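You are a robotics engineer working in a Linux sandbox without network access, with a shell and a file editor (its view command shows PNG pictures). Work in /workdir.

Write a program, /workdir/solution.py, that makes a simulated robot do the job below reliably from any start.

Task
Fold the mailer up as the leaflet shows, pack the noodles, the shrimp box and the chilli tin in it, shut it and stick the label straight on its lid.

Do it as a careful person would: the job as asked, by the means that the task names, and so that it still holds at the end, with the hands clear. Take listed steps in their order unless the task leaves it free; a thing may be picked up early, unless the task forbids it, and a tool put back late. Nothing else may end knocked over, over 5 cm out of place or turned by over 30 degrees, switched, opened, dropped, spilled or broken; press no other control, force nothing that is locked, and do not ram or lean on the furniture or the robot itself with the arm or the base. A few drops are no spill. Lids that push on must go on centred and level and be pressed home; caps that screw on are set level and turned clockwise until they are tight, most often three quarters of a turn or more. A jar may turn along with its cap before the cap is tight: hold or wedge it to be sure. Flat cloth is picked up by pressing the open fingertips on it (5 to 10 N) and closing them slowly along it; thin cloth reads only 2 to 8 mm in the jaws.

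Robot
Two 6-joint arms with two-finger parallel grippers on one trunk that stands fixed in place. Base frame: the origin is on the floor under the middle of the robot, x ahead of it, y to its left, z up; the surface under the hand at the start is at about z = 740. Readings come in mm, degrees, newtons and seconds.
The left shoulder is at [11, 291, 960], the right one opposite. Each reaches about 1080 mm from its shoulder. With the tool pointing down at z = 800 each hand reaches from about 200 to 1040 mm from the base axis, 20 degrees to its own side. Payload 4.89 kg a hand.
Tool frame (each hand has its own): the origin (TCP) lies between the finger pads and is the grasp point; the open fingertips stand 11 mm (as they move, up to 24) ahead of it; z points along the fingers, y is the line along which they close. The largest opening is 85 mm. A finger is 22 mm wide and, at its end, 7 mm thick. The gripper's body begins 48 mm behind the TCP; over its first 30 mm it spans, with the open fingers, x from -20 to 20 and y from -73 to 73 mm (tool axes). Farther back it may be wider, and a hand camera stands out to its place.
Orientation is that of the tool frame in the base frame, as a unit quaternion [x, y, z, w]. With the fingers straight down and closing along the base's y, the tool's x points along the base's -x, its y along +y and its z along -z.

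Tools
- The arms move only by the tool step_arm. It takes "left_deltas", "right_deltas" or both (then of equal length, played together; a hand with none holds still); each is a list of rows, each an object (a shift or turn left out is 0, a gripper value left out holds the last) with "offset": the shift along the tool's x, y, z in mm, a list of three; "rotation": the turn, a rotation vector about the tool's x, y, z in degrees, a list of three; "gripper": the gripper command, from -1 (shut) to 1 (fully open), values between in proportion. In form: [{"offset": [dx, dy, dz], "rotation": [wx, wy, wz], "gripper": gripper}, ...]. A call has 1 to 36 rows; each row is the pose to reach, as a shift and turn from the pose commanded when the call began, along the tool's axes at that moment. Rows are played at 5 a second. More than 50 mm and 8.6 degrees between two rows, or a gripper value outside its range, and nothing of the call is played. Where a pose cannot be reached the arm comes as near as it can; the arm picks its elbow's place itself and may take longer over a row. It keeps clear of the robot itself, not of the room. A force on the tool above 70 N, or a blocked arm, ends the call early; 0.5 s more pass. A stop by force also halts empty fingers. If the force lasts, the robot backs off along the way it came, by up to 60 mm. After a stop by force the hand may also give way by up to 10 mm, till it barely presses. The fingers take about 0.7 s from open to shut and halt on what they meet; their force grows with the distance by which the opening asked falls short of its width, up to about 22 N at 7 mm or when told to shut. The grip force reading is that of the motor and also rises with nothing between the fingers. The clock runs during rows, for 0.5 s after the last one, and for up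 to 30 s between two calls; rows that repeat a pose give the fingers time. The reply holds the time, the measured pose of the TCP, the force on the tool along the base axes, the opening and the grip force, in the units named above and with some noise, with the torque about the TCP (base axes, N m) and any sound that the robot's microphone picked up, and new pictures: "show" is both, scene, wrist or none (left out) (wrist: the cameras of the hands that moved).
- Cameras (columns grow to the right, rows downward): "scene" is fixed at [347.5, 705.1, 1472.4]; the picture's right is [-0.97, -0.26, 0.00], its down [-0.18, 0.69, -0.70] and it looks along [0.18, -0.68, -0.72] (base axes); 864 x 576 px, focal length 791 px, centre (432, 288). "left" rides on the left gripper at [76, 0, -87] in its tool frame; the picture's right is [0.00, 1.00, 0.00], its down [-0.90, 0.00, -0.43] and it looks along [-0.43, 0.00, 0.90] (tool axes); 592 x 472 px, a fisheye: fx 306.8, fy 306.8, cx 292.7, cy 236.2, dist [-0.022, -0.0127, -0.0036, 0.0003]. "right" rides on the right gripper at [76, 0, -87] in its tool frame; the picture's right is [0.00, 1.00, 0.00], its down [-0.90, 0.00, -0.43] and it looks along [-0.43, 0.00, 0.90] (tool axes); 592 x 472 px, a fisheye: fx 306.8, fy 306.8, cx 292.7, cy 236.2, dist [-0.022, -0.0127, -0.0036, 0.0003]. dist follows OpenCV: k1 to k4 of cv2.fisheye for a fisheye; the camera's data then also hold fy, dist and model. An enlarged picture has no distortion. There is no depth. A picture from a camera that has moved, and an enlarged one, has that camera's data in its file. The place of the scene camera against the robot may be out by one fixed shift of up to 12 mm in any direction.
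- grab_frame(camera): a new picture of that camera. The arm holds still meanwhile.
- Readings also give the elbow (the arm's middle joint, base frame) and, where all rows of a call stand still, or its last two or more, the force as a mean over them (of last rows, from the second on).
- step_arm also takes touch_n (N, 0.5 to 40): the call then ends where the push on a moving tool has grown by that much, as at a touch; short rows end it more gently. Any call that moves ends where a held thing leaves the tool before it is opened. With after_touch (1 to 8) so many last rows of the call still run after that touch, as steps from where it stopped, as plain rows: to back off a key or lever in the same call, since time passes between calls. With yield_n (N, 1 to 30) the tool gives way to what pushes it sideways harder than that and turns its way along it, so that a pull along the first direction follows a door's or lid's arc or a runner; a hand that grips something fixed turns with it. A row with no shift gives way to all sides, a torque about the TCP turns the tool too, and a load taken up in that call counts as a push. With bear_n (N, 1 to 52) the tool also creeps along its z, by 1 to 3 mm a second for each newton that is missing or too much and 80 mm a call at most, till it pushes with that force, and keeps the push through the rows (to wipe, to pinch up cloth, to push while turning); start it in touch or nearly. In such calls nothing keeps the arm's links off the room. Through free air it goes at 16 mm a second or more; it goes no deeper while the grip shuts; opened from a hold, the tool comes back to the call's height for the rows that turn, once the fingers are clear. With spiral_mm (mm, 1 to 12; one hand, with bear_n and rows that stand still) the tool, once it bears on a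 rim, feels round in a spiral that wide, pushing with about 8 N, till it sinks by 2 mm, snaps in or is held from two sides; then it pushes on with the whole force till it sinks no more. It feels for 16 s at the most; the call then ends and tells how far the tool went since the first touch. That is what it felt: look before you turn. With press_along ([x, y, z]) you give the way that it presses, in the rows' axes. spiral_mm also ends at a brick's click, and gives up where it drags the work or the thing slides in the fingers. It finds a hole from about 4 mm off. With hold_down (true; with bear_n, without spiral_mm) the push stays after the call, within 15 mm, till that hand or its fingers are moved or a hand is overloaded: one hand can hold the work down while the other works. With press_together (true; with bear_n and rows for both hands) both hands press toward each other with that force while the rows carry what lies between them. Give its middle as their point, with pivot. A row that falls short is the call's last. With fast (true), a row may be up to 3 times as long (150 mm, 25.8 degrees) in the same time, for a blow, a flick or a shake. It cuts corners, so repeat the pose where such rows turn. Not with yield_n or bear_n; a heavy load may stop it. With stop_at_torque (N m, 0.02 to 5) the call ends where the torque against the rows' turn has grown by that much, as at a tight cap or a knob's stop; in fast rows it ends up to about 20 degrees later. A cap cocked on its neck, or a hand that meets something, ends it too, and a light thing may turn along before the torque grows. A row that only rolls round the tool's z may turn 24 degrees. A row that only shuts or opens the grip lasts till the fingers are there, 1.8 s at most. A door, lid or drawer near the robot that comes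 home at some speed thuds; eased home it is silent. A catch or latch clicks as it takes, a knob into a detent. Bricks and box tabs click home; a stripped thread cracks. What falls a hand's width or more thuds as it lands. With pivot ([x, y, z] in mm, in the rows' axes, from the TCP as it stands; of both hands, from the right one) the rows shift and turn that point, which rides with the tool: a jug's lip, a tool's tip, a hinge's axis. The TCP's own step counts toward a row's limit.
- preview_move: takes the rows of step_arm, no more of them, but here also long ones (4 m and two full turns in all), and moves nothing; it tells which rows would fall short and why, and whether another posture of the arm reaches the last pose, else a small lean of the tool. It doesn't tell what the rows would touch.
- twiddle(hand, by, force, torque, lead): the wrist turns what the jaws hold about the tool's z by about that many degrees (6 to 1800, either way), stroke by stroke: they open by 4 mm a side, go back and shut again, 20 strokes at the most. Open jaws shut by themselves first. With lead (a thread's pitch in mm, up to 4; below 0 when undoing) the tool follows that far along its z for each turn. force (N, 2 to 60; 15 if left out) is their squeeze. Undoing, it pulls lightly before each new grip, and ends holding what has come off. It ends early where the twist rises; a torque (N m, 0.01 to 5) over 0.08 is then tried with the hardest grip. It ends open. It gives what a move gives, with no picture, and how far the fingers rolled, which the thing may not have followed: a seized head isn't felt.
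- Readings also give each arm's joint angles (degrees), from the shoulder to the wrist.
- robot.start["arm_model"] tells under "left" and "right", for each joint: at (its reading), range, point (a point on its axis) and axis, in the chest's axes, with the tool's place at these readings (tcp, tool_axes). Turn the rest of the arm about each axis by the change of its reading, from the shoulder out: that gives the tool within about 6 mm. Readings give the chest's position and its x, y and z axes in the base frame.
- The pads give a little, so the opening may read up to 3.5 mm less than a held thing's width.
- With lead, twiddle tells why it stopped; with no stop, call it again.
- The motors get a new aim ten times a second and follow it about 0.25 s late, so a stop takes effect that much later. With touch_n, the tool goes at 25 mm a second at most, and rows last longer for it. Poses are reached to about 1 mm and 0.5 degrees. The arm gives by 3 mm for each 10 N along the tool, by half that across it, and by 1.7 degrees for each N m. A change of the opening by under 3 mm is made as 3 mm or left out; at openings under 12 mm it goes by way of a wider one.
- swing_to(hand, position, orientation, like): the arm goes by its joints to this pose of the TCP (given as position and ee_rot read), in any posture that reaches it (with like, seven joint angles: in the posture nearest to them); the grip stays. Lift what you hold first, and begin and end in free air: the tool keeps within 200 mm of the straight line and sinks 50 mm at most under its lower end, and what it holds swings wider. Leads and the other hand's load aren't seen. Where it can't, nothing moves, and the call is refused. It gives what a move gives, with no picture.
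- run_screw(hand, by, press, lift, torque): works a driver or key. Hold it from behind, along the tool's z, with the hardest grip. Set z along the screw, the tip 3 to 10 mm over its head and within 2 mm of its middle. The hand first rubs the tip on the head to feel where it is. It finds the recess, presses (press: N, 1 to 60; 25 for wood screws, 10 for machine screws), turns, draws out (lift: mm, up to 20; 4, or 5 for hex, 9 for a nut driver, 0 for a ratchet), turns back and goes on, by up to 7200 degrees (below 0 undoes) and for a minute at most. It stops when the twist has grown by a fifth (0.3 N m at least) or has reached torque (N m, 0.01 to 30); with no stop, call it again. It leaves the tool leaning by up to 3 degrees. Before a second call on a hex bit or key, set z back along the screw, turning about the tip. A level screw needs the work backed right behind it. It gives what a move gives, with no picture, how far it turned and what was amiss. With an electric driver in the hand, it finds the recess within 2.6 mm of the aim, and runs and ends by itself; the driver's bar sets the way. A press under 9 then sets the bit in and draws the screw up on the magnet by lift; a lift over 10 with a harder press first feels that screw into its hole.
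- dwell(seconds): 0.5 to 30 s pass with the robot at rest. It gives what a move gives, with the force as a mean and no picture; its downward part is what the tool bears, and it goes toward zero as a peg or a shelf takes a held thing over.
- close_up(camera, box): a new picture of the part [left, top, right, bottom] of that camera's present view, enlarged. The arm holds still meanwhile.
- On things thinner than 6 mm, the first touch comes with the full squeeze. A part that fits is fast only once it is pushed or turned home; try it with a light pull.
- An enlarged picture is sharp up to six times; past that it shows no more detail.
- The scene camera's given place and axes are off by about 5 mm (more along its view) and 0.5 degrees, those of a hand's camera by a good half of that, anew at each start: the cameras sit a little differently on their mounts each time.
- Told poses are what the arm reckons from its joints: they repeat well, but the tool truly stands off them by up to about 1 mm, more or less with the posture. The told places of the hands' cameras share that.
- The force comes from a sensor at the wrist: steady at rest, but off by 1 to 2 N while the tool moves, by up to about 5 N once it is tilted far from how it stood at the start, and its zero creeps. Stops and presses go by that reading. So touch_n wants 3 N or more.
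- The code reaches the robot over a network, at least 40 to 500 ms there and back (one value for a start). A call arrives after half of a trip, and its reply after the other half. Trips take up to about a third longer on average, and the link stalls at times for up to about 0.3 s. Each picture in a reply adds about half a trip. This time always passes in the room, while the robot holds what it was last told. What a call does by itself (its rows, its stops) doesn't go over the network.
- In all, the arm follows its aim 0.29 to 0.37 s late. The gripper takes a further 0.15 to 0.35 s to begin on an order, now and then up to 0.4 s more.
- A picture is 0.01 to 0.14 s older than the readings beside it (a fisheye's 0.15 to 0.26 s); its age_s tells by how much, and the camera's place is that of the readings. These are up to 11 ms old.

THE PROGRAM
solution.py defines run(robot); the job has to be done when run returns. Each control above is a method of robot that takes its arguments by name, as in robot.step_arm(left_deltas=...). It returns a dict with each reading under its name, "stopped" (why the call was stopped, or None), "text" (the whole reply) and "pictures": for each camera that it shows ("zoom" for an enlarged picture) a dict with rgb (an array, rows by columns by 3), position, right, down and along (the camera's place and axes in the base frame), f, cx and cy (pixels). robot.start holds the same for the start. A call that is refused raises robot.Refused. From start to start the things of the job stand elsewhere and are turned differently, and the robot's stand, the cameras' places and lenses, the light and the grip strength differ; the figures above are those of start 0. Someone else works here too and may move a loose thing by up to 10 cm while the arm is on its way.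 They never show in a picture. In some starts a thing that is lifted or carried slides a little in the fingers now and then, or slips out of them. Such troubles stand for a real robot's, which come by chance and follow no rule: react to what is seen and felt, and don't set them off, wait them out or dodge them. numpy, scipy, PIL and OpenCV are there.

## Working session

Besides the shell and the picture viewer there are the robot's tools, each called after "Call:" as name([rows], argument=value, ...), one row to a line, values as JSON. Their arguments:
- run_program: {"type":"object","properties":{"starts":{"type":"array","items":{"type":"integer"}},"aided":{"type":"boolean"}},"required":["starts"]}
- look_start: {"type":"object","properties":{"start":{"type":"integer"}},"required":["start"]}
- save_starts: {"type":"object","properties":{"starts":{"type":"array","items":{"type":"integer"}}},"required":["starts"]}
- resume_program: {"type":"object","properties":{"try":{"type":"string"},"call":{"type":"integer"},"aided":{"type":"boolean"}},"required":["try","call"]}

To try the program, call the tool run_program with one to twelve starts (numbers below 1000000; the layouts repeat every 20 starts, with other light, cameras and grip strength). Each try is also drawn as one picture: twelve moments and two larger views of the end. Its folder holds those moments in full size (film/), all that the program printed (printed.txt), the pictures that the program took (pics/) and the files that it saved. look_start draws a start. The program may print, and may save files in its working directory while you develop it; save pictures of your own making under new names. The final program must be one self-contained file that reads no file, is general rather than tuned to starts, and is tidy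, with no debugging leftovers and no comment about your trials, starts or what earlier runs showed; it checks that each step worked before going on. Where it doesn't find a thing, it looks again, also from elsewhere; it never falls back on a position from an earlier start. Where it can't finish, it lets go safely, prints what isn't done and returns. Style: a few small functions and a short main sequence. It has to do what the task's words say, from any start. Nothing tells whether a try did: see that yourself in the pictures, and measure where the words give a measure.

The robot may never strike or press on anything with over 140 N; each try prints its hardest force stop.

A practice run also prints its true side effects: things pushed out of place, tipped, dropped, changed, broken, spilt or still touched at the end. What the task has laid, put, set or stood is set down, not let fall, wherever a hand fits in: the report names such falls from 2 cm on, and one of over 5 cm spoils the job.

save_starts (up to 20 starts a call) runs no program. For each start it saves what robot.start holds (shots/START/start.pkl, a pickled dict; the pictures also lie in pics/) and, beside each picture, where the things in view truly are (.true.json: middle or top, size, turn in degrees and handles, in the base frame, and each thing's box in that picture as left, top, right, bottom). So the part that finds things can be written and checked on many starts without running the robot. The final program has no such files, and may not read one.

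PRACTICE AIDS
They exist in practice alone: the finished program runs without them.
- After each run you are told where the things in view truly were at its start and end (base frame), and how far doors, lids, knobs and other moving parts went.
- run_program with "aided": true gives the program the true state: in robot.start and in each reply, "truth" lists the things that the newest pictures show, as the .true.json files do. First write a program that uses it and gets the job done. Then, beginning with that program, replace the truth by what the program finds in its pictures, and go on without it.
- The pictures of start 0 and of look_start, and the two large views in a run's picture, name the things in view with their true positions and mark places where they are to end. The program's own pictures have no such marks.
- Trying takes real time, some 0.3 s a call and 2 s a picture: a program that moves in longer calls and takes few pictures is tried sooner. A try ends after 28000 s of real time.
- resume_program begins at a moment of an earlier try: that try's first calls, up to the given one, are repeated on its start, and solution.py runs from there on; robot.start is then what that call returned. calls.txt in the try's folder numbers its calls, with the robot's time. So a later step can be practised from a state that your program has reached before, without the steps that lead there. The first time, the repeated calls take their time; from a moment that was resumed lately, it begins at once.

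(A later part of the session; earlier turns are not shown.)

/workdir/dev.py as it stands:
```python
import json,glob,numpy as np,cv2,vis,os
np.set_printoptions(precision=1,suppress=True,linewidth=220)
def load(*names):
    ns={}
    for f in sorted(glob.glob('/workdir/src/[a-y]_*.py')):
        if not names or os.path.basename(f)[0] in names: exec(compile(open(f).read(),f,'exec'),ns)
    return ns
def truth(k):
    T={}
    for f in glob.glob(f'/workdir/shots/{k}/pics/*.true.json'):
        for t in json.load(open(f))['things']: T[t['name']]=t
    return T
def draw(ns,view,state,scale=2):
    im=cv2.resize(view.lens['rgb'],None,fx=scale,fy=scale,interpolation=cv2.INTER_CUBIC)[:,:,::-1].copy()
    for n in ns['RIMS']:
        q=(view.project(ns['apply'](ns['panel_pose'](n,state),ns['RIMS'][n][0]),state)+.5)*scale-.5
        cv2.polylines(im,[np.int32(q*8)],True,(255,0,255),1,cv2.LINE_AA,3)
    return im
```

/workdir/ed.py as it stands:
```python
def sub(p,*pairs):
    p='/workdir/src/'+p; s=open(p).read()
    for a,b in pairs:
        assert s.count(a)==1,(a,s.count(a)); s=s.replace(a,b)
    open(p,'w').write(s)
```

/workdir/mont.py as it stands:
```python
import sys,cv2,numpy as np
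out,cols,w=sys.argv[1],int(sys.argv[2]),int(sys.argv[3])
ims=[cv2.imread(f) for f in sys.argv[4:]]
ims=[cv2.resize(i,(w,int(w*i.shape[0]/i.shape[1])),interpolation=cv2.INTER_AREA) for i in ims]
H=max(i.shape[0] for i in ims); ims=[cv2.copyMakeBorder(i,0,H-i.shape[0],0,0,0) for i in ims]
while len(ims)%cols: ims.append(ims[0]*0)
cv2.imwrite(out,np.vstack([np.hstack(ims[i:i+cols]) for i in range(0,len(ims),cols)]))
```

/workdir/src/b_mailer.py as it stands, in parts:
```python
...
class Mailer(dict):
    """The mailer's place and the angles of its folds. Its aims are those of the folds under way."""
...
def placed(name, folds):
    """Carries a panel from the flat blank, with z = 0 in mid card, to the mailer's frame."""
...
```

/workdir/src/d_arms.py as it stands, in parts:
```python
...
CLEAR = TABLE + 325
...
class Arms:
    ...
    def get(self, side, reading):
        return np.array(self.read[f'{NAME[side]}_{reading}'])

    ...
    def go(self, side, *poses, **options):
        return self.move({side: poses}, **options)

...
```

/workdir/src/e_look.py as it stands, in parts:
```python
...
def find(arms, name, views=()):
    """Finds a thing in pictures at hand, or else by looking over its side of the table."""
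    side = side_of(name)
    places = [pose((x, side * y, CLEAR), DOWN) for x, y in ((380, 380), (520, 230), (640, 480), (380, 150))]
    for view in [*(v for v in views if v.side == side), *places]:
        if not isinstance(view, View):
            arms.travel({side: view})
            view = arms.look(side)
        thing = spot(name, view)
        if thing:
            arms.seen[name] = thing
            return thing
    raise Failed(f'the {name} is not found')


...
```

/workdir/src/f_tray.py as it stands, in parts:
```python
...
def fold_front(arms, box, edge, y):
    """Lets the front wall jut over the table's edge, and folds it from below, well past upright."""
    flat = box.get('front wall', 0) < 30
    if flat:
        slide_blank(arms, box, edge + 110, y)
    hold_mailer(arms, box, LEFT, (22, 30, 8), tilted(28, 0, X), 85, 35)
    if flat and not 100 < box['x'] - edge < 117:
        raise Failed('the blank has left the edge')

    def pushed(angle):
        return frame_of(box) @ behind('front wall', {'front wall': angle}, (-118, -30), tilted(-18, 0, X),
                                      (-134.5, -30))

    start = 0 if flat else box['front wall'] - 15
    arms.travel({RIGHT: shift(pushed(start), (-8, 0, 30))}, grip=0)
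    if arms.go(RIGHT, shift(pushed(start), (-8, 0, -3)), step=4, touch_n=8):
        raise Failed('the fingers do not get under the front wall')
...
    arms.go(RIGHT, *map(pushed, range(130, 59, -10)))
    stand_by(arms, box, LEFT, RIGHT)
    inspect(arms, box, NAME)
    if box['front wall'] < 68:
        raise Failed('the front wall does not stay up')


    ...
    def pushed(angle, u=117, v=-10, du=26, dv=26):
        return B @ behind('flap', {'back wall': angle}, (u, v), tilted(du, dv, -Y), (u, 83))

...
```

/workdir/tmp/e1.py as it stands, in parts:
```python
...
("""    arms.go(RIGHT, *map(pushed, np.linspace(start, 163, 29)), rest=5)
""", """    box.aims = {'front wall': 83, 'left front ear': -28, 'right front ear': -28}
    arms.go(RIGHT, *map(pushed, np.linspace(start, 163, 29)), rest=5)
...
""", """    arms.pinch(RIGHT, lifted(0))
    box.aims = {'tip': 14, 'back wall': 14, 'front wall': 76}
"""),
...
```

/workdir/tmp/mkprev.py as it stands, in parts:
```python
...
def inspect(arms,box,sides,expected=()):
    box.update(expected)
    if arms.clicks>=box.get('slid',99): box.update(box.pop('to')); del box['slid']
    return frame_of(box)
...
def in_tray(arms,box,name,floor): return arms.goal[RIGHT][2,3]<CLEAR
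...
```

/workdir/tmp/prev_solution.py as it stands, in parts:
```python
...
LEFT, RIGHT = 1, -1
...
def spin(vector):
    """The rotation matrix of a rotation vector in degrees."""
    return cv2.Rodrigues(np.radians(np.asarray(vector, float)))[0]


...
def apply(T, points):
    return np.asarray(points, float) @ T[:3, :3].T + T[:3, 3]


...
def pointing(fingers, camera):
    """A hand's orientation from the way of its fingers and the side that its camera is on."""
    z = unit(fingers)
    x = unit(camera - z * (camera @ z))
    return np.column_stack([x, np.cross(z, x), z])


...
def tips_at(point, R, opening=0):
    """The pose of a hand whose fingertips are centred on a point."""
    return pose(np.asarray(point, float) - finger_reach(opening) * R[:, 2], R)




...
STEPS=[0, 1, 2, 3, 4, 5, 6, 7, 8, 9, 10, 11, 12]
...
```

Call:
run_program(starts=[47,41,43,30,32,34])

```text
start 47: the program ran to its end; ended at 655 s after 309 calls; force stops 0; side effects: none; picture: runs/080_start47/film.png
truly, at the start (base frame, mm): mailer middle [502.0, 59.0, 741.0], turned -68.0 degrees; noodles middle [682.0, -314.0, 758.0], turned -79.0 degrees; mailer inside top [506.0, 60.0, 743.0], turned -68.0 degrees; shrimp box middle [594.0, -323.0, 758.0], turned -84.0 degrees; chilli tin middle [508.0, -342.0, 758.0], turned -81.0 degrees; label middle [619.0, 395.0, 815.0], turned -96.0 degrees; mailer back wall middle [594.0, 95.0, 741.0], turned to -0.0 degrees (shut 90.0, open 0.0); mailer lid middle [683.0, 130.0, 741.0], turned to -0.0 degrees (shut 90.0, open 0.0); goods board middle [595.0, -328.0, 745.0], turned -81.0 degrees; mailer left lid wing middle [641.0, 237.0, 741.0], turned to 0.0 degrees (shut 90.0, open 0.0); mailer left back ear middle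 [547.0, 209.0, 741.0], turned to 0.0 degrees (shut 90.0, open 0.0); mailer tuck flap middle [769.0, 164.0, 741.0], turned to -0.0 degrees (shut 90.0, open 0.0); mailer right lid wing middle [725.0, 24.0, 741.0], turned to 0.0 degrees (shut 90.0, open 0.0); mailer right back ear middle [637.0, -20.0, 741.0], turned to 0.0 degrees (shut 90.0, open 0.0); mailer left outer wall middle [453.0, 185.0, 741.0], turned to 0.0 degrees (shut 90.0, open 0.0); mailer left wall top middle [438.0, 222.0, 741.0], turned to 0.0 degrees (shut 90.0, open 0.0)
truly, at the end (base frame, mm): label middle [532.0, 28.0, 814.0], turned -89.0 degrees; mailer right wall top middle [526.0, -44.0, 814.0], turned to 93.3 degrees (shut 90.0, open 0.0); mailer left wall top middle [526.0, 146.0, 814.0], turned to 93.3 degrees (shut 90.0, open 0.0); mailer right lid wing middle [527.0, -34.0, 785.0], turned to 94.0 degrees (shut 90.0, open 0.0); mailer right outer wall middle [526.0, -48.0, 778.0], turned to 89.6 degrees (shut 90.0, open 0.0); mailer left lid wing middle [527.0, 136.0, 785.0], turned to 93.8 degrees (shut 90.0, open 0.0); mailer right inner wall middle [526.0, -41.0, 778.0], turned to 86.1 degrees (shut 90.0, open 0.0); mailer lid middle [526.0, 51.0, 812.0], turned to 91.5 degrees (shut 90.0, open 0.0); mailer left outer wall middle [526.0, 149.0, 778.0], turned to 89.6 degrees (shut 90.0, open 0.0); mailer left inner wall middle [526.0, 142.0, 778.0], turned to 86.1 degrees (shut 90.0, open 0.0); mailer back wall middle [587.0, 51.0, 778.0], turned to 90.7 degrees (shut 90.0, open 0.0); mailer front wall middle [464.0, 51.0, 778.0], turned to 89.4 degrees (shut 90.0, open 0.0); mailer tuck flap middle [467.0, 51.0, 777.0], turned to 88.1 degrees (shut 90.0, open 0.0); label feeder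 middle [640.0, 393.0, 777.0], turned -93.0 degrees; goods board middle [595.0, -328.0, 745.0], turned -81.0 degrees
truly, parts that move: mailer back wall turns from 90 (shut) to 0 (open) degrees: -0 at the start, -0 to 155.9 on the way, 90.7 at the end; mailer lid turns from 90 (shut) to 0 (open) degrees: -0 at the start, -12.9 to 91.5 on the way, 91.5 at the end; mailer left lid wing turns from 90 (shut) to 0 (open) degrees: 0 at the start, -0.8 to 172 on the way, 93.8 at the end; mailer left back ear turns from 90 (shut) to 0 (open) degrees: 0 at the start, -55.2 to 171 on the way, 89.6 at the end; mailer tuck flap turns from 90 (shut) to 0 (open) degrees: -0 at the start, -0 to 113.3 on the way, 88.1 at the end; mailer right lid wing turns from 90 (shut) to 0 (open) degrees: 0 at the start, 0 to 172 on the way, 94 at the end; mailer right back ear turns from 90 (shut) to 0 (open) degrees: 0 at the start, -55.2 to 165.9 on the way, 89.6 at the end; mailer left outer wall turns from 90 (shut) to 0 (open) degrees: 0 at the start, 0 to 90.4 on the way, 89.6 at the end
309 smooth_label() end call 309 t 654.0

start 41: the program ran to its end; ended at 205 s after 90 calls; force stops 0; side effects: none; picture: runs/080_start41/film.png
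truly, at the start (base frame, mm): mailer middle [505.0, 11.0, 741.0], turned -70.0 degrees; noodles middle [692.0, -310.0, 758.0], turned -64.0 degrees; mailer inside top [509.0, 13.0, 743.0], turned -70.0 degrees; shrimp box middle [610.0, -341.0, 758.0], turned -69.0 degrees; chilli tin middle [532.0, -382.0, 758.0], turned -66.0 degrees; label middle [640.0, 369.0, 815.0], turned -105.0 degrees; goods board middle [612.0, -346.0, 745.0], turned -66.0 degrees; mailer right inner wall middle [580.0, -189.0, 741.0], turned to 0.0 degrees (shut 90.0, open 0.0); mailer left back ear middle [553.0, 160.0, 741.0], turned to 0.0 degrees (shut 90.0, open 0.0); mailer left outer wall middle [458.0, 138.0, 741.0], turned to 0.0 degrees (shut 90.0, open 0.0); mailer left wall top middle [444.0, 175.0, 741.0], turned to 0.0 degrees (shut 90.0, open 0.0); mailer right wall top middle [566.0, -152.0, 741.0], turned to 0.0 degrees (shut 90.0, open 0.0); mailer left lid wing middle [648.0, 187.0, 741.0], turned to 0.0 degrees (shut 90.0, open 0.0); mailer left inner wall middle [430.0, 212.0, 741.0], turned to 0.0 degrees (shut 90.0, open 0.0); mailer back wall middle [597.0, 46.0, 741.0], turned to -0.0 degrees (shut 90.0, open 0.0); mailer lid middle [687.0, 79.0, 741.0], turned to -0.0 degrees (shut 90.0, open 0.0)
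truly, at the end (base frame, mm): mailer middle [495.0, 55.0, 741.0], turned -88.0 degrees; noodles middle [692.0, -310.0, 758.0], turned -64.0 degrees; mailer inside top [499.0, 55.0, 743.0], turned -88.0 degrees; shrimp box middle [610.0, -341.0, 758.0], turned -69.0 degrees; chilli tin middle [532.0, -382.0, 758.0], turned -66.0 degrees; label middle [640.0, 369.0, 815.0], turned -105.0 degrees; mailer left front ear middle [414.0, 175.0, 772.0], turned to -0.9 degrees (shut 90.0, open 0.0); mailer front wall middle [417.0, 52.0, 774.0], turned to 62.3 degrees (shut 90.0, open 0.0); mailer left lid wing middle [554.0, 171.0, 875.0], turned to 0.1 degrees (shut 90.0, open 0.0); mailer left outer wall middle [492.0, 189.0, 742.0], turned to 0.0 degrees (shut 90.0, open 0.0); mailer lid middle [557.0, 56.0, 874.0], turned to 0.2 degrees (shut 90.0, open 0.0); mailer left wall top middle [491.0, 229.0, 742.0], turned to 0.1 degrees (shut 90.0, open 0.0); mailer tuck flap middle [556.0, 56.0, 967.0], turned to 0.4 degrees (shut 90.0, open 0.0); mailer left inner wall middle [490.0, 269.0, 742.0], turned to -0.1 degrees (shut 90.0, open 0.0); mailer left back ear middle [566.0, 176.0, 777.0], turned to -27.4 degrees (shut 90.0, open 0.0); mailer back wall middle [557.0, 56.0, 778.0], turned to 90.0 degrees (shut 90.0, open 0.0)
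truly, parts that move: mailer right inner wall turns from 90 (shut) to 0 (open) degrees: 0 at the start, -0.5 to 0.2 on the way, 0.2 at the end; mailer left back ear turns from 90 (shut) to 0 (open) degrees: 0 at the start, -58.9 to 0 on the way, -27.4 at the end; mailer left outer wall turns from 90 (shut) to 0 (open) degrees: 0 at the start, 0 to 0.1 on the way, 0 at the end; mailer left wall top turns from 90 (shut) to 0 (open) degrees: 0 at the start, 0 to 0.1 on the way, 0.1 at the end; mailer right wall top turns from 90 (shut) to 0 (open) degrees: 0 at the start, -0.5 to 0.1 on the way, -0.2 at the end; mailer left lid wing turns from 90 (shut) to 0 (open) degrees: 0 at the start, 0 to 0.1 on the way, 0.1 at the end; mailer left inner wall turns from 90 (shut) to 0 (open) degrees: 0 at the start, -0.1 to 0 on the way, -0.1 at the end; mailer back wall turns from 90 (shut) to 0 (open) degrees: -0 at the start, -0 to 156.9 on the way, 90 at the end
70 fold_side(-1,) Trouble: a place is out of reach.
76 fold_side(-1,) Trouble: a place is out of reach.
82 fold_side(-1,) Trouble: a place is out of reach.
88 fold_side(-1,) Trouble: a place is out of reach.
90 fold_side(-1,) GAVE UP a place is out of reach ['fold_side:925', 'lead_mailer:819', 'travel:577', 'move:562']
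90 fold_side(-1,) end call 90 t 204.4

start 43: the program ran to its end; ended at 689 s after 312 calls; force stops 0; side effects: none; picture: runs/080_start43/film.png
truly, at the start (base frame, mm): mailer middle [552.0, -32.0, 741.0], turned -62.0 degrees; noodles middle [677.0, -379.0, 758.0], turned -87.0 degrees; mailer inside top [556.0, -30.0, 743.0], turned -62.0 degrees; shrimp box middle [588.0, -375.0, 758.0], turned -92.0 degrees; chilli tin middle [501.0, -381.0, 758.0], turned -89.0 degrees; label middle [631.0, 338.0, 815.0], turned -124.0 degrees; goods board middle [589.0, -380.0, 745.0], turned -89.0 degrees; mailer left back ear middle [579.0, 122.0, 741.0], turned to 0.0 degrees (shut 90.0, open 0.0); mailer left outer wall middle [488.0, 87.0, 741.0], turned to 0.0 degrees (shut 90.0, open 0.0); mailer left wall top middle [469.0, 122.0, 741.0], turned to 0.0 degrees (shut 90.0, open 0.0); mailer back wall middle [638.0, 15.0, 741.0], turned to -0.0 degrees (shut 90.0, open 0.0); mailer left inner wall middle [450.0, 157.0, 741.0], turned to 0.0 degrees (shut 90.0, open 0.0); mailer left lid wing middle [669.0, 162.0, 741.0], turned to 0.0 degrees (shut 90.0, open 0.0); mailer left front ear middle [409.0, 30.0, 741.0], turned to -0.0 degrees (shut 90.0, open 0.0); mailer right inner wall middle [654.0, -220.0, 741.0], turned to 0.0 degrees (shut 90.0, open 0.0); mailer lid middle [723.0, 61.0, 741.0], turned to -0.0 degrees (shut 90.0, open 0.0)
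truly, at the end (base frame, mm): label middle [519.0, -49.0, 814.0], turned -89.0 degrees; mailer right wall top middle [518.0, -124.0, 814.0], turned to 93.2 degrees (shut 90.0, open 0.0); mailer left wall top middle [517.0, 66.0, 814.0], turned to 93.3 degrees (shut 90.0, open 0.0); mailer right lid wing middle [520.0, -114.0, 785.0], turned to 94.0 degrees (shut 90.0, open 0.0); mailer left lid wing middle [519.0, 56.0, 785.0], turned to 94.1 degrees (shut 90.0, open 0.0); mailer right outer wall middle [518.0, -128.0, 778.0], turned to 89.6 degrees (shut 90.0, open 0.0); mailer left outer wall middle [517.0, 70.0, 778.0], turned to 89.6 degrees (shut 90.0, open 0.0); mailer right inner wall middle [518.0, -120.0, 778.0], turned to 86.3 degrees (shut 90.0, open 0.0); mailer left inner wall middle [517.0, 62.0, 778.0], turned to 86.2 degrees (shut 90.0, open 0.0); mailer lid middle [519.0, -29.0, 812.0], turned to 91.5 degrees (shut 90.0, open 0.0); mailer front wall middle [456.0, -29.0, 778.0], turned to 89.4 degrees (shut 90.0, open 0.0); mailer back wall middle [579.0, -29.0, 778.0], turned to 90.7 degrees (shut 90.0, open 0.0); mailer tuck flap middle [459.0, -29.0, 777.0], turned to 88.1 degrees (shut 90.0, open 0.0); label feeder middle [657.0, 321.0, 777.0], turned -122.0 degrees; goods board middle [589.0, -380.0, 745.0], turned -89.0 degrees
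truly, parts that move: mailer left back ear turns from 90 (shut) to 0 (open) degrees: 0 at the start, -58.2 to 170.6 on the way, 89.6 at the end; mailer left outer wall turns from 90 (shut) to 0 (open) degrees: 0 at the start, 0 to 90.3 on the way, 89.6 at the end; mailer left wall top turns from 90 (shut) to 0 (open) degrees: 0 at the start, 0 to 98.5 on the way, 93.3 at the end; mailer back wall turns from 90 (shut) to 0 (open) degrees: -0 at the start, -0 to 156.8 on the way, 90.7 at the end; mailer left inner wall turns from 90 (shut) to 0 (open) degrees: 0 at the start, 0 to 109.6 on the way, 86.2 at the end; mailer left lid wing turns from 90 (shut) to 0 (open) degrees: 0 at the start, -1.5 to 172 on the way, 94.1 at the end; mailer left front ear turns from 90 (shut) to 0 (open) degrees: -0 at the start, -8.9 to 168.2 on the way, 89.6 at the end; mailer right inner wall turns from 90 (shut) to 0 (open) degrees: 0 at the start, -0.5 to 110.6 on the way, 86.3 at the end
312 smooth_label() end call 312 t 687.9

start 30: the program ran to its end; ended at 202 s after 90 calls; force stops 0; side effects: none; picture: runs/080_start30/film.png
truly, at the start (base frame, mm): mailer middle [409.0, 30.0, 741.0], turned -105.0 degrees; noodles middle [581.0, -333.0, 758.0], turned -75.0 degrees; mailer inside top [413.0, 29.0, 743.0], turned -105.0 degrees; shrimp box middle [494.0, -348.0, 758.0], turned -80.0 degrees; chilli tin middle [410.0, -373.0, 758.0], turned -77.0 degrees; label middle [517.0, 367.0, 815.0], turned -121.0 degrees; goods board middle [495.0, -353.0, 745.0], turned -77.0 degrees; mailer left lid wing middle [626.0, 91.0, 741.0], turned to 0.0 degrees (shut 90.0, open 0.0); label feeder middle [549.0, 347.0, 777.0], turned -121.0 degrees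; mailer left back ear middle [534.0, 124.0, 741.0], turned to 0.0 degrees (shut 90.0, open 0.0); mailer left inner wall middle [464.0, 237.0, 741.0], turned to 0.0 degrees (shut 90.0, open 0.0); mailer left wall top middle [454.0, 199.0, 741.0], turned to 0.0 degrees (shut 90.0, open 0.0); mailer lid middle [597.0, -20.0, 741.0], turned to -0.0 degrees (shut 90.0, open 0.0); mailer left outer wall middle [444.0, 161.0, 741.0], turned to 0.0 degrees (shut 90.0, open 0.0); mailer tuck flap middle [686.0, -44.0, 741.0], turned to -0.0 degrees (shut 90.0, open 0.0); mailer leaflet middle [920.0, -23.0, 873.0], turned -100.0 degrees
truly, at the end (base frame, mm): mailer middle [437.0, 32.0, 741.0], turned -90.0 degrees; noodles middle [581.0, -333.0, 758.0], turned -75.0 degrees; mailer inside top [441.0, 32.0, 743.0], turned -90.0 degrees; shrimp box middle [494.0, -348.0, 758.0], turned -80.0 degrees; chilli tin middle [410.0, -373.0, 758.0], turned -77.0 degrees; label middle [517.0, 367.0, 815.0], turned -121.0 degrees; mailer left front ear middle [361.0, 155.0, 773.0], turned to -0.9 degrees (shut 90.0, open 0.0); mailer front wall middle [361.0, 32.0, 774.0], turned to 65.3 degrees (shut 90.0, open 0.0); mailer left lid wing middle [501.0, 147.0, 875.0], turned to 0.1 degrees (shut 90.0, open 0.0); mailer lid middle [501.0, 33.0, 874.0], turned to 0.1 degrees (shut 90.0, open 0.0); mailer left outer wall middle [437.0, 167.0, 742.0], turned to 0.0 degrees (shut 90.0, open 0.0); mailer tuck flap middle [502.0, 33.0, 967.0], turned to 0.4 degrees (shut 90.0, open 0.0); mailer left wall top middle [437.0, 207.0, 742.0], turned to 0.1 degrees (shut 90.0, open 0.0); mailer left back ear middle [511.0, 153.0, 776.0], turned to -25.0 degrees (shut 90.0, open 0.0); mailer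 left inner wall middle [437.0, 247.0, 742.0], turned to -0.1 degrees (shut 90.0, open 0.0); mailer back wall middle [499.0, 33.0, 778.0], turned to 89.1 degrees (shut 90.0, open 0.0)
truly, parts that move: mailer left lid wing turns from 90 (shut) to 0 (open) degrees: 0 at the start, 0 to 0.1 on the way, 0.1 at the end; mailer left back ear turns from 90 (shut) to 0 (open) degrees: 0 at the start, -54.5 to 0 on the way, -25 at the end; mailer left inner wall turns from 90 (shut) to 0 (open) degrees: 0 at the start, -0.1 to 0 on the way, -0.1 at the end; mailer left wall top turns from 90 (shut) to 0 (open) degrees: 0 at the start, 0 to 0.1 on the way, 0.1 at the end; mailer lid turns from 90 (shut) to 0 (open) degrees: -0 at the start, -1.3 to 1.2 on the way, 0.1 at the end; mailer left outer wall turns from 90 (shut) to 0 (open) degrees: 0 at the start, 0 to 0.2 on the way, 0 at the end; mailer tuck flap turns from 90 (shut) to 0 (open) degrees: -0 at the start, -0 to 0.4 on the way, 0.4 at the end; mailer right back ear turns from 90 (shut) to 0 (open) degrees: 0 at the start, -54.5 to 0 on the way, -25 at the end
70 fold_side(-1,) Trouble: a place is out of reach.
76 fold_side(-1,) Trouble: a place is out of reach.
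82 fold_side(-1,) Trouble: a place is out of reach.
88 fold_side(-1,) Trouble: a place is out of reach.
90 fold_side(-1,) GAVE UP a place is out of reach ['fold_side:925', 'lead_mailer:819', 'travel:577', 'move:562']
90 fold_side(-1,) end call 90 t 202.2

start 32: the program ran to its end; ended at 661 s after 311 calls; force stops 0; side effects: none; picture: runs/080_start32/film.png
truly, at the start (base frame, mm): mailer middle [568.0, 31.0, 741.0], turned -65.0 degrees; noodles middle [752.0, -365.0, 758.0], turned -97.0 degrees; mailer inside top [572.0, 33.0, 743.0], turned -65.0 degrees; shrimp box middle [666.0, -346.0, 758.0], turned -102.0 degrees; chilli tin middle [579.0, -336.0, 758.0], turned -99.0 degrees; label middle [636.0, 401.0, 815.0], turned -71.0 degrees; goods board middle [665.0, -350.0, 745.0], turned -99.0 degrees; mailer left outer wall middle [511.0, 154.0, 741.0], turned to 0.0 degrees (shut 90.0, open 0.0); mailer left back ear middle [604.0, 183.0, 741.0], turned to 0.0 degrees (shut 90.0, open 0.0); mailer left wall top middle [495.0, 190.0, 741.0], turned to 0.0 degrees (shut 90.0, open 0.0); mailer left front ear middle [429.0, 102.0, 741.0], turned to -0.0 degrees (shut 90.0, open 0.0); mailer back wall middle [657.0, 72.0, 741.0], turned to -0.0 degrees (shut 90.0, open 0.0); mailer left inner wall middle [478.0, 225.0, 741.0], turned to 0.0 degrees (shut 90.0, open 0.0); mailer front wall middle [479.0, -10.0, 741.0], turned to 0.0 degrees (shut 90.0, open 0.0); mailer left lid wing middle [697.0, 216.0, 741.0], turned to 0.0 degrees (shut 90.0, open 0.0); mailer lid middle [745.0, 112.0, 741.0], turned to -0.0 degrees (shut 90.0, open 0.0)
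truly, at the end (base frame, mm): label middle [579.0, 22.0, 814.0], turned -89.0 degrees; mailer right wall top middle [576.0, -51.0, 814.0], turned to 93.1 degrees (shut 90.0, open 0.0); mailer left wall top middle [575.0, 139.0, 814.0], turned to 93.2 degrees (shut 90.0, open 0.0); mailer right lid wing middle [578.0, -41.0, 785.0], turned to 93.9 degrees (shut 90.0, open 0.0); mailer left lid wing middle [577.0, 129.0, 785.0], turned to 93.9 degrees (shut 90.0, open 0.0); mailer right outer wall middle [576.0, -55.0, 778.0], turned to 89.6 degrees (shut 90.0, open 0.0); mailer right inner wall middle [576.0, -48.0, 778.0], turned to 86.3 degrees (shut 90.0, open 0.0); mailer left outer wall middle [575.0, 142.0, 778.0], turned to 89.6 degrees (shut 90.0, open 0.0); mailer lid middle [576.0, 44.0, 812.0], turned to 91.5 degrees (shut 90.0, open 0.0); mailer left inner wall middle [575.0, 135.0, 778.0], turned to 86.2 degrees (shut 90.0, open 0.0); mailer front wall middle [514.0, 43.0, 778.0], turned to 89.4 degrees (shut 90.0, open 0.0); mailer back wall middle [637.0, 44.0, 778.0], turned to 90.7 degrees (shut 90.0, open 0.0); label feeder middle [671.0, 413.0, 777.0], turned -71.0 degrees; goods board middle [665.0, -351.0, 745.0], turned -99.0 degrees
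truly, parts that move: mailer left outer wall turns from 90 (shut) to 0 (open) degrees: 0 at the start, 0 to 90.4 on the way, 89.6 at the end; mailer left back ear turns from 90 (shut) to 0 (open) degrees: 0 at the start, -47.9 to 172 on the way, 89.6 at the end; mailer left wall top turns from 90 (shut) to 0 (open) degrees: 0 at the start, 0 to 99.1 on the way, 93.2 at the end; mailer left front ear turns from 90 (shut) to 0 (open) degrees: -0 at the start, -7.3 to 164.8 on the way, 89.6 at the end; mailer back wall turns from 90 (shut) to 0 (open) degrees: -0 at the start, -0 to 153.9 on the way, 90.7 at the end; mailer left inner wall turns from 90 (shut) to 0 (open) degrees: 0 at the start, -0.1 to 103.5 on the way, 86.2 at the end; mailer front wall turns from 90 (shut) to 0 (open) degrees: 0 at the start, 0 to 138.6 on the way, 89.4 at the end; mailer left lid wing turns from 90 (shut) to 0 (open) degrees: 0 at the start, -1.3 to 172 on the way, 93.9 at the end
311 smooth_label() end call 311 t 660.1

start 34: the program ran to its end; ended at 193 s after 94 calls; force stops 0; side effects: none; picture: runs/080_start34/film.png
truly, at the start (base frame, mm): mailer middle [453.0, 35.0, 741.0], turned -79.0 degrees; noodles middle [645.0, -292.0, 758.0], turned -86.0 degrees; mailer inside top [457.0, 36.0, 743.0], turned -79.0 degrees; shrimp box middle [557.0, -289.0, 758.0], turned -91.0 degrees; chilli tin middle [469.0, -297.0, 758.0], turned -88.0 degrees; label middle [548.0, 469.0, 815.0], turned -103.0 degrees; goods board middle [557.0, -294.0, 745.0], turned -88.0 degrees; mailer left back ear middle [525.0, 174.0, 741.0], turned to 0.0 degrees (shut 90.0, open 0.0); mailer left lid wing middle [623.0, 184.0, 741.0], turned to 0.0 degrees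 (shut 90.0, open 0.0); mailer back wall middle [550.0, 54.0, 741.0], turned to -0.0 degrees (shut 90.0, open 0.0); mailer left outer wall middle [428.0, 168.0, 741.0], turned to 0.0 degrees (shut 90.0, open 0.0); mailer left wall top middle [420.0, 207.0, 741.0], turned to 0.0 degrees (shut 90.0, open 0.0); mailer lid middle [644.0, 72.0, 741.0], turned to -0.0 degrees (shut 90.0, open 0.0); mailer left inner wall middle [413.0, 246.0, 741.0], turned to 0.0 degrees (shut 90.0, open 0.0); mailer right inner wall middle [494.0, -175.0, 741.0], turned to 0.0 degrees (shut 90.0, open 0.0); mailer right wall top middle [486.0, -136.0, 741.0], turned to 0.0 degrees (shut 90.0, open 0.0)
truly, at the end (base frame, mm): mailer middle [446.0, 82.0, 741.0], turned -89.0 degrees; noodles middle [645.0, -292.0, 758.0], turned -86.0 degrees; mailer inside top [450.0, 82.0, 743.0], turned -89.0 degrees; shrimp box middle [557.0, -289.0, 758.0], turned -91.0 degrees; chilli tin middle [469.0, -297.0, 758.0], turned -88.0 degrees; label middle [548.0, 469.0, 815.0], turned -103.0 degrees; mailer tuck flap middle [510.0, 83.0, 967.0], turned to 0.4 degrees (shut 90.0, open 0.0); mailer right lid wing middle [510.0, -32.0, 875.0], turned to 0.0 degrees (shut 90.0, open 0.0); mailer left lid wing middle [508.0, 197.0, 875.0], turned to 0.1 degrees (shut 90.0, open 0.0); mailer lid middle [509.0, 83.0, 874.0], turned to 0.2 degrees (shut 90.0, open 0.0); mailer left front ear middle [367.0, 204.0, 773.0], turned to -0.9 degrees (shut 90.0, open 0.0); mailer front wall middle [368.0, 81.0, 774.0], turned to 63.8 degrees (shut 90.0, open 0.0); mailer right back ear middle [521.0, -37.0, 776.0], turned to -26.0 degrees (shut 90.0, open 0.0); mailer right front ear middle [369.0, -41.0, 773.0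], turned to -0.9 degrees (shut 90.0, open 0.0); mailer left outer wall middle [444.0, 217.0, 742.0], turned to 0.0 degrees (shut 90.0, open 0.0); mailer left wall top middle [444.0, 257.0, 742.0], turned to 0.1 degrees (shut 90.0, open 0.0)
truly, parts that move: mailer left back ear turns from 90 (shut) to 0 (open) degrees: 0 at the start, -56.9 to 0.1 on the way, -26 at the end; mailer left lid wing turns from 90 (shut) to 0 (open) degrees: 0 at the start, 0 to 0.1 on the way, 0.1 at the end; mailer back wall turns from 90 (shut) to 0 (open) degrees: -0 at the start, -0 to 156.4 on the way, 89 at the end; mailer left outer wall turns from 90 (shut) to 0 (open) degrees: 0 at the start, 0 to 0.4 on the way, 0 at the end; mailer left wall top turns from 90 (shut) to 0 (open) degrees: 0 at the start, 0 to 0.1 on the way, 0.1 at the end; mailer lid turns from 90 (shut) to 0 (open) degrees: -0 at the start, -0.9 to 1.1 on the way, 0.2 at the end; mailer left inner wall turns from 90 (shut) to 0 (open) degrees: 0 at the start, -0.1 to 0 on the way, -0.1 at the end; mailer right inner wall turns from 90 (shut) to 0 (open) degrees: 0 at the start, -0.5 to 0.2 on the way, 0.2 at the end
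70 fold_side(-1,) Trouble: a place is out of reach.
77 fold_side(-1,) Trouble: a place is out of reach.
84 fold_side(-1,) Trouble: a place is out of reach.
91 fold_side(-1,) Trouble: a place is out of reach.
94 fold_side(-1,) GAVE UP a place is out of reach ['fold_side:925', 'lead_mailer:819', 'travel:577', 'move:562']
94 fold_side(-1,) end call 94 t 192.7
```

```bash
cd /workdir; for s in 47 41 43 30 32 34; do echo $s $(grep -o "FW=[0-9]*" runs/080_start$s/log.txt | head -4 | tr '\n' ' '); done; for s in 22 23 24 29; do echo $s $(grep -o "FW=[0-9]*" runs/073_start$s/log.txt | head -4 | tr '\n' ' '); done; grep -m2 "out of reach" runs/080_start41/log.txt runs/080_start30/log.txt; grep -n "142\|front wall" src/f_tray.py
```

```text
47 FW=76 FW=68 FW=65 FW=91
41 FW=75 FW=68 FW=62
43 FW=76 FW=67 FW=62 FW=91
30 FW=76 FW=68 FW=65
32 FW=76 FW=68 FW=68 FW=92
34 FW=75 FW=67 FW=64
22 FW=83 FW=76 FW=81 FW=91
23 FW=82 FW=75 FW=68 FW=92
24 FW=82 FW=78 FW=80 FW=92
29 FW=83 FW=76 FW=80 FW=91
runs/080_start41/log.txt:     70 left hand out of reach, approached as far as the arm can: row 11 (row 11: the arm would meet the robot's body; short by 28.0 mm and 0.0 degrees)
runs/080_start41/log.txt:Trouble: a place is out of reach.
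runs/080_start30/log.txt:     70 left hand out of reach, approached as far as the arm can: row 10 (row 10: the arm would meet the robot's body; short by 7.0 mm and 0.0 degrees)
runs/080_start30/log.txt:Trouble: a place is out of reach.
42:    """Lets the front wall jut over the table's edge, and folds it from below, well past upright."""
43:    flat = box.get('front wall', 0) < 30
51:        return frame_of(box) @ behind('front wall', {'front wall': angle}, (-118, -30), tilted(-18, 0, X),
54:    start = 0 if flat else box['front wall'] - 15
57:        raise Failed('the fingers do not get under the front wall')
58:    box.aims = {'front wall': 79, 'left front ear': -4, 'right front ear': -4}
59:    arms.go(RIGHT, *map(pushed, np.linspace(start, 142, 26)), rest=9)
63:    if box['front wall'] < 68:
64:        raise Failed('the front wall does not stay up')
68:    """A hand that pinches the front wall from above, on its own side."""
69:    P = placed('front wall', {'front wall': angle})
77:    grip, crease = front_grip(RIGHT, box['front wall'], 0), -61.3 * X
84:    box.aims = {'tip': 14, 'back wall': 14, 'front wall': 74}
115:    box.aims = {'back wall': 88, 'front wall': 80, 'left back ear': -19, 'right back ear': -19}
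129:    """Takes the mailer by its front wall, holds that upright, and slides it to a place."""
131:    arms.travel({side: back(B @ front_grip(side, box['front wall']), 70)}, grip=36)
132:    arms.pinch(side, inspect(arms, box, [-side]) @ front_grip(side, box['front wall']))
134:    box.update({'x': x, 'y': y, 'yaw': 0, 'front wall': 88})
248:    box.aims = {'back wall': 89, 'front wall': 90}
```

```bash
cd /workdir && python - <<'E'
from ed import sub
sub('f_tray.py',
 ("""    arms.go(RIGHT, *map(pushed, np.linspace(start, 142, 26)), rest=9)
""", """    arms.go(RIGHT, *map(pushed, np.linspace(start, 130, 23)))
    for _ in range(3):
        jammed = arms.go(RIGHT, *map(pushed, range(135, 164, 4)), step=2, touch_n=24, rest=3)
        arms.go(RIGHT, pushed(130))
        if not jammed:
            break
"""),
 ("range(130, 59, -10)", "range(120, 59, -10)"),
 ("{'front wall': 79, 'left front ear': -4, 'right front ear': -4}", "{'front wall': 83, 'left front ear': -28, 'right front ear': -28}"),
 ("{'tip': 14, 'back wall': 14, 'front wall': 74}", "{'tip': 14, 'back wall': 14, 'front wall': 76}"),
 ('''    """A hand that pinches the front wall from above, on its own side."""
    P = placed('front wall', {'front wall': angle})
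    R = pointing(spin(-side * tilt * P[:3, 2]) @ P[:3, 0], side * Y)
    return tips_at(apply(P, [-107, side * 45, 0]), R)
''', '''    """A hand that pinches the front wall from above, on its own side, and leans with it by 15 degrees at most."""
    P = placed('front wall', {'front wall': max(angle, 75)})
    R = pointing(spin(-side * tilt * P[:3, 2]) @ P[:3, 0], side * Y)
    return tips_at(apply(P, [-107, side * 45, 0]) - max(0, 75 - angle) * X, R)
'''))
E
cat tmp/mkprev.py
```

```text
import sys; sys.path.insert(0,'/workdir')
from dev import *
LAY={}
edges=[284,382,332,384,284,284,381,384,284,382,284,483,434,481,332,332,383,284,283,384]
for k in range(20):
    T=truth(k); LAY[k]=dict(edge=edges[k],**{n:(*T[n]['centre'][:2],(T[n]['yaw']+180)%180-90) for n in ('mailer','noodles','shrimp box','chilli tin','label')})
src='\n\n'.join(open(f).read() for f in sorted(glob.glob('/workdir/src/[a-y]_*.py')))
src+=f'\nLAY={LAY!r}\nKS={list(eval(sys.argv[1]))}\nSTEPS={list(eval(sys.argv[2]))}\n'+'''
import traceback
class Fake(Arms):
    def __init__(s):
        s.goal={side:pose((480,side*170,TABLE+370),DOWN) for side in NAME}; s.rec={1:[],-1:[]}; s.loads={}; s.seen={}; s.clicks=0; s.w=3
    def move(s,paths,step=45,grip=None,rest=0,**o):
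        f=[f for f in traceback.extract_stack() if f.name not in ('move','go','fly','travel','press','bear','hold_down','pinch','rise','let_go','grip')][-1]
        for side,p in paths.items():
            p=list(p); s.rec[side]+=[(T,f'{f.name}:{f.lineno}') for T in p[(len(p)-1)%2::2]]; s.goal[side]=p[-1]
        if 'bear_n' in o: s.clicks+=1
        return o.get('touch_n')==4
    def grip(s,side,opening,rest=2): return opening+8 if opening>30 else 3
    def at(s,side): return s.goal[side]
    def call(s,*a,**k): pass
    def look(s,side): return None
    def reaches(s,side,poses): return REAL.reaches(side,poses)
def inspect(arms,box,sides,expected=()):
    box.update(expected)
    if arms.clicks>=box.get('slid',99): box.update(box.pop('to')); del box['slid']
    return frame_of(box)
def find(arms,name,views=()): return arms.seen[name]
def in_tray(arms,box,name,floor): return arms.goal[RIGHT][2,3]<CLEAR
def fit_mailer(v,g,s): return g[0]
def settle_label(*a): return True
_slide=slide_blank
def slide_blank(arms,box,x,y):
    box.update(to=dict(x=x,y=y,yaw=0),slid=arms.clicks+3); _slide(arms,box,x,y)
def run(robot):
    global REAL
    REAL=real=Arms(robot)
    for side in NAME:
        real.travel({side:pose((480,side*170,TABLE+370),DOWN),-side:pose((350,-side*600,TABLE+450),DOWN)})
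        for k in KS:
            L=LAY[k]; a=Fake(); box=dict(zip(('x','y','yaw'),L['mailer'])); stand_by(a,box,LEFT,RIGHT)
            for n in (*GOODS,'label'): a.seen[n]=dict(x=L[n][0],y=L[n][1],yaw=L[n][2]*(n!='chilli tin'),z=FEEDER if n=='label' else BOARD)
            if side==RIGHT: a.reaches=lambda *p:True
            high=apply(thing_frame(a.seen['label']),[(-14,-59,0),(97,-59,0)])[:,1].min(); low=max(L[n][1] for n in GOODS)+82
            for i,(step,*args) in enumerate(plan(L['edge'],low,high).values()):
                n0=len(a.rec[side])
                try: step(a,box,*args)
                except Failed as e: print(k,i,'FAILED',e)
                if i not in STEPS: del a.rec[side][n0:]
            rec=[r for i,r in enumerate(a.rec[side]) if i==0 or max(gap(r[0],a.rec[side][i-1][0]))>1]
            bad={}
            for i in range(0,len(rec),20):
                chunk=rec[i:i+20]; lead=flights(real.goal,{side:chunk[0][0]})[side]; lead=lead[(len(lead)-1)%4::4][:-1]
                try: text=robot.preview_move(**{f'{NAME[side]}_deltas':deltas(real.goal[side],lead+[T for T,_ in chunk])})['text']
                except robot.Refused as e: print(k,'refused',e); continue
                if 'every row is in reach' not in text:
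                    open('log.txt','a').write(f'{k} {side} {i} lead {len(lead)} {[t for _,t in chunk]} {text}\\n')
                    for m in re.finditer(r'\\(row (\\d+): ([^;]*); short by ([\\d.]+) mm and ([\\d.]+)',text):
                        j=int(m[1])-1-len(lead)
                        if j>=0: bad[chunk[j][1],m[2][:30]]=max(bad.get((chunk[j][1],m[2][:30]),(0,0)),(float(m[3]),float(m[4])))
            if bad: print(k,NAME[side],bad)
'''
open('/workdir/solution.py','w').write(src)
```

```bash
cd /workdir && python - <<'E'
s=open('tmp/mkprev.py').read()
s=s.replace("""def inspect(arms,box,sides,expected=()):
    box.update(expected)
""","""def inspect(arms,box,sides):
    box.update(box.aims); box.aims={}
    if 0<box.get('front wall',0)<85: box['front wall']=63
""").replace("s.clicks=0;","s.clicks=0; s.lifted=set();").replace("box=dict(zip(","box=Mailer(zip(")
s=s.replace("def in_tray(arms,box,name,floor): return arms.goal[RIGHT][2,3]<CLEAR\n","")
s=s.replace("                n0=len(a.rec[side])\n","                if i>max(STEPS): break\n                n0=len(a.rec[side])\n")
open('tmp/mkprev.py','w').write(s)
E
sed -i "s/if box\['front wall'\] < 68:/if box['front wall'] < 62:/" src/f_tray.py; python tmp/mkprev.py 'range(20)' '[0,1,2]'; sed -i "s/if box\['front wall'\] < 62:/if box['front wall'] < 70:/" src/f_tray.py
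```

```text
(no output)
```

Call:
run_program(starts=[41], aided=true)

```text
start 41: the program crashed; ended at 3 s after 1 calls; force stops 0; side effects: none; picture: runs/081_start41/film.png
truly, at the start (base frame, mm): mailer middle [505.0, 11.0, 741.0], turned -70.0 degrees; noodles middle [692.0, -310.0, 758.0], turned -64.0 degrees; mailer inside top [509.0, 13.0, 743.0], turned -70.0 degrees; shrimp box middle [610.0, -341.0, 758.0], turned -69.0 degrees; chilli tin middle [532.0, -382.0, 758.0], turned -66.0 degrees; label middle [640.0, 369.0, 815.0], turned -105.0 degrees; goods board middle [612.0, -346.0, 745.0], turned -66.0 degrees; mailer right inner wall middle [580.0, -189.0, 741.0], turned to 0.0 degrees (shut 90.0, open 0.0); mailer left back ear middle [553.0, 160.0, 741.0], turned to 0.0 degrees (shut 90.0, open 0.0); mailer left outer wall middle [458.0, 138.0, 741.0], turned to 0.0 degrees (shut 90.0, open 0.0); mailer left wall top middle [444.0, 175.0, 741.0], turned to 0.0 degrees (shut 90.0, open 0.0); mailer right wall top middle [566.0, -152.0, 741.0], turned to 0.0 degrees (shut 90.0, open 0.0); mailer left lid wing middle [648.0, 187.0, 741.0], turned to 0.0 degrees (shut 90.0, open 0.0); mailer left inner wall middle [430.0, 212.0, 741.0], turned to 0.0 degrees (shut 90.0, open 0.0); mailer back wall middle [597.0, 46.0, 741.0], turned to -0.0 degrees (shut 90.0, open 0.0); mailer lid middle [687.0, 79.0, 741.0], turned to -0.0 degrees (shut 90.0, open 0.0)
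truly, at the end (base frame, mm): mailer middle [505.0, 11.0, 741.0], turned -70.0 degrees; noodles middle [692.0, -310.0, 758.0], turned -64.0 degrees; mailer inside top [509.0, 13.0, 743.0], turned -70.0 degrees; shrimp box middle [610.0, -341.0, 758.0], turned -69.0 degrees; chilli tin middle [532.0, -382.0, 758.0], turned -66.0 degrees; label middle [640.0, 369.0, 815.0], turned -105.0 degrees; mailer left outer wall middle [458.0, 138.0, 741.0], turned to 0.0 degrees (shut 90.0, open 0.0); mailer left wall top middle [444.0, 175.0, 741.0], turned to 0.0 degrees (shut 90.0, open 0.0); mailer left back ear middle [553.0, 160.0, 741.0], turned to 0.0 degrees (shut 90.0, open 0.0); mailer left inner wall middle [430.0, 212.0, 741.0], turned to 0.0 degrees (shut 90.0, open 0.0); mailer left front ear middle [372.0, 93.0, 741.0], turned to -0.0 degrees (shut 90.0, open 0.0); mailer left lid wing middle [648.0, 187.0, 741.0], turned to 0.0 degrees (shut 90.0, open 0.0); mailer back wall middle [597.0, 46.0, 741.0], turned to -0.0 degrees (shut 90.0, open 0.0); mailer front wall middle [414.0, -23.0, 741.0], turned to 0.0 degrees (shut 90.0, open 0.0); mailer lid middle [687.0, 79.0, 741.0], turned to -0.0 degrees (shut 90.0, open 0.0); label feeder middle [676.0, 359.0, 777.0], turned -105.0 degrees
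truly, parts that move: mailer right inner wall turns from 90 (shut) to 0 (open) degrees: 0 at the start, 0 to 0 on the way, 0 at the end; mailer left back ear turns from 90 (shut) to 0 (open) degrees: 0 at the start, 0 to 0 on the way, 0 at the end; mailer left outer wall turns from 90 (shut) to 0 (open) degrees: 0 at the start, 0 to 0 on the way, 0 at the end; mailer left wall top turns from 90 (shut) to 0 (open) degrees: 0 at the start, 0 to 0 on the way, 0 at the end; mailer right wall top turns from 90 (shut) to 0 (open) degrees: 0 at the start, 0 to 0 on the way, 0 at the end; mailer left lid wing turns from 90 (shut) to 0 (open) degrees: 0 at the start, 0 to 0 on the way, 0 at the end; mailer left inner wall turns from 90 (shut) to 0 (open) degrees: 0 at the start, 0 to 0 on the way, 0 at the end; mailer back wall turns from 90 (shut) to 0 (open) degrees: -0 at the start, -0 to -0 on the way, -0 at the end
Traceback (most recent call last):
  File "solution.py", line 1282, in run
    real.travel({side:pose((480,side*170,TABLE+370),DOWN),-side:pose((350,-side*600,TABLE+450),DOWN)})
    ~~~~~~~~~~~^^^^^^^^^^^^^^^^^^^^^^^^^^^^^^^^^^^^^^^^^^^^^^^^^^^^^^^^^^^^^^^^^^^^^^^^^^^^^^^^^^^^^^^
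  File "solution.py", line 577, in travel
    self.move({s: [up[s], *across[s], T] for s, T in goals.items()}, **options)
    ~~~~~~~~~^^^^^^^^^^^^^^^^^^^^^^^^^^^^^^^^^^^^^^^^^^^^^^^^^^^^^^^^^^^^^^^^^^
  File "solution.py", line 562, in move
    raise Failed('a place is out of reach' if short else 'a hand met something')
<run_path>.Failed: a hand met something
```

```bash
cd /workdir && cat runs/081_start41/calls.txt; python mont.py tmp/o.png 2 700 runs/081_start41/film/00_*.png runs/081_start41/film/11_*.png; grep -n "start.*: " runs/071*/printed.txt | head -3; ls runs | grep 071
```

```text
1 3.0 s step_arm
071_start3
```

View /workdir/tmp/o.png

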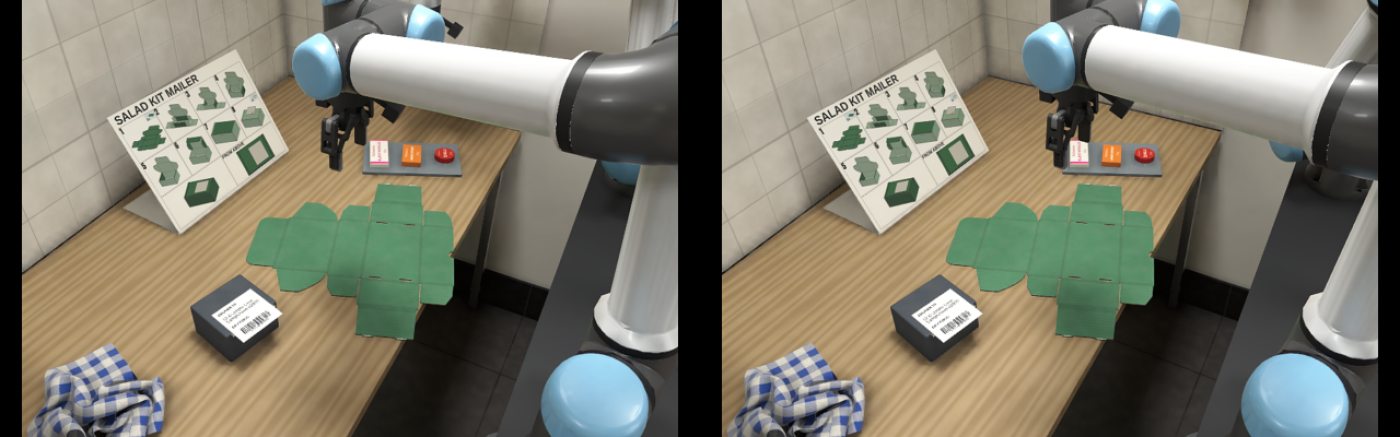

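```bash
cd /workdir && sed -i 's/(640, 480)/(640, 400)/' src/e_look.py && sed -i 's/pose((350,-side\*600,TABLE+450),DOWN)/pose((330,-side*470,TABLE+450),DOWN)/' tmp/mkprev.py && sed -i "s/if box\['front wall'\] < 70:/if box['front wall'] < 62:/" src/f_tray.py; python tmp/mkprev.py 'range(20)' '[0,1,2]'; sed -i "s/if box\['front wall'\] < 62:/if box['front wall'] < 70:/" src/f_tray.py; grep -n "front wall'\] <" src/f_tray.py
```

```text
68:    if box['front wall'] < 70:
```

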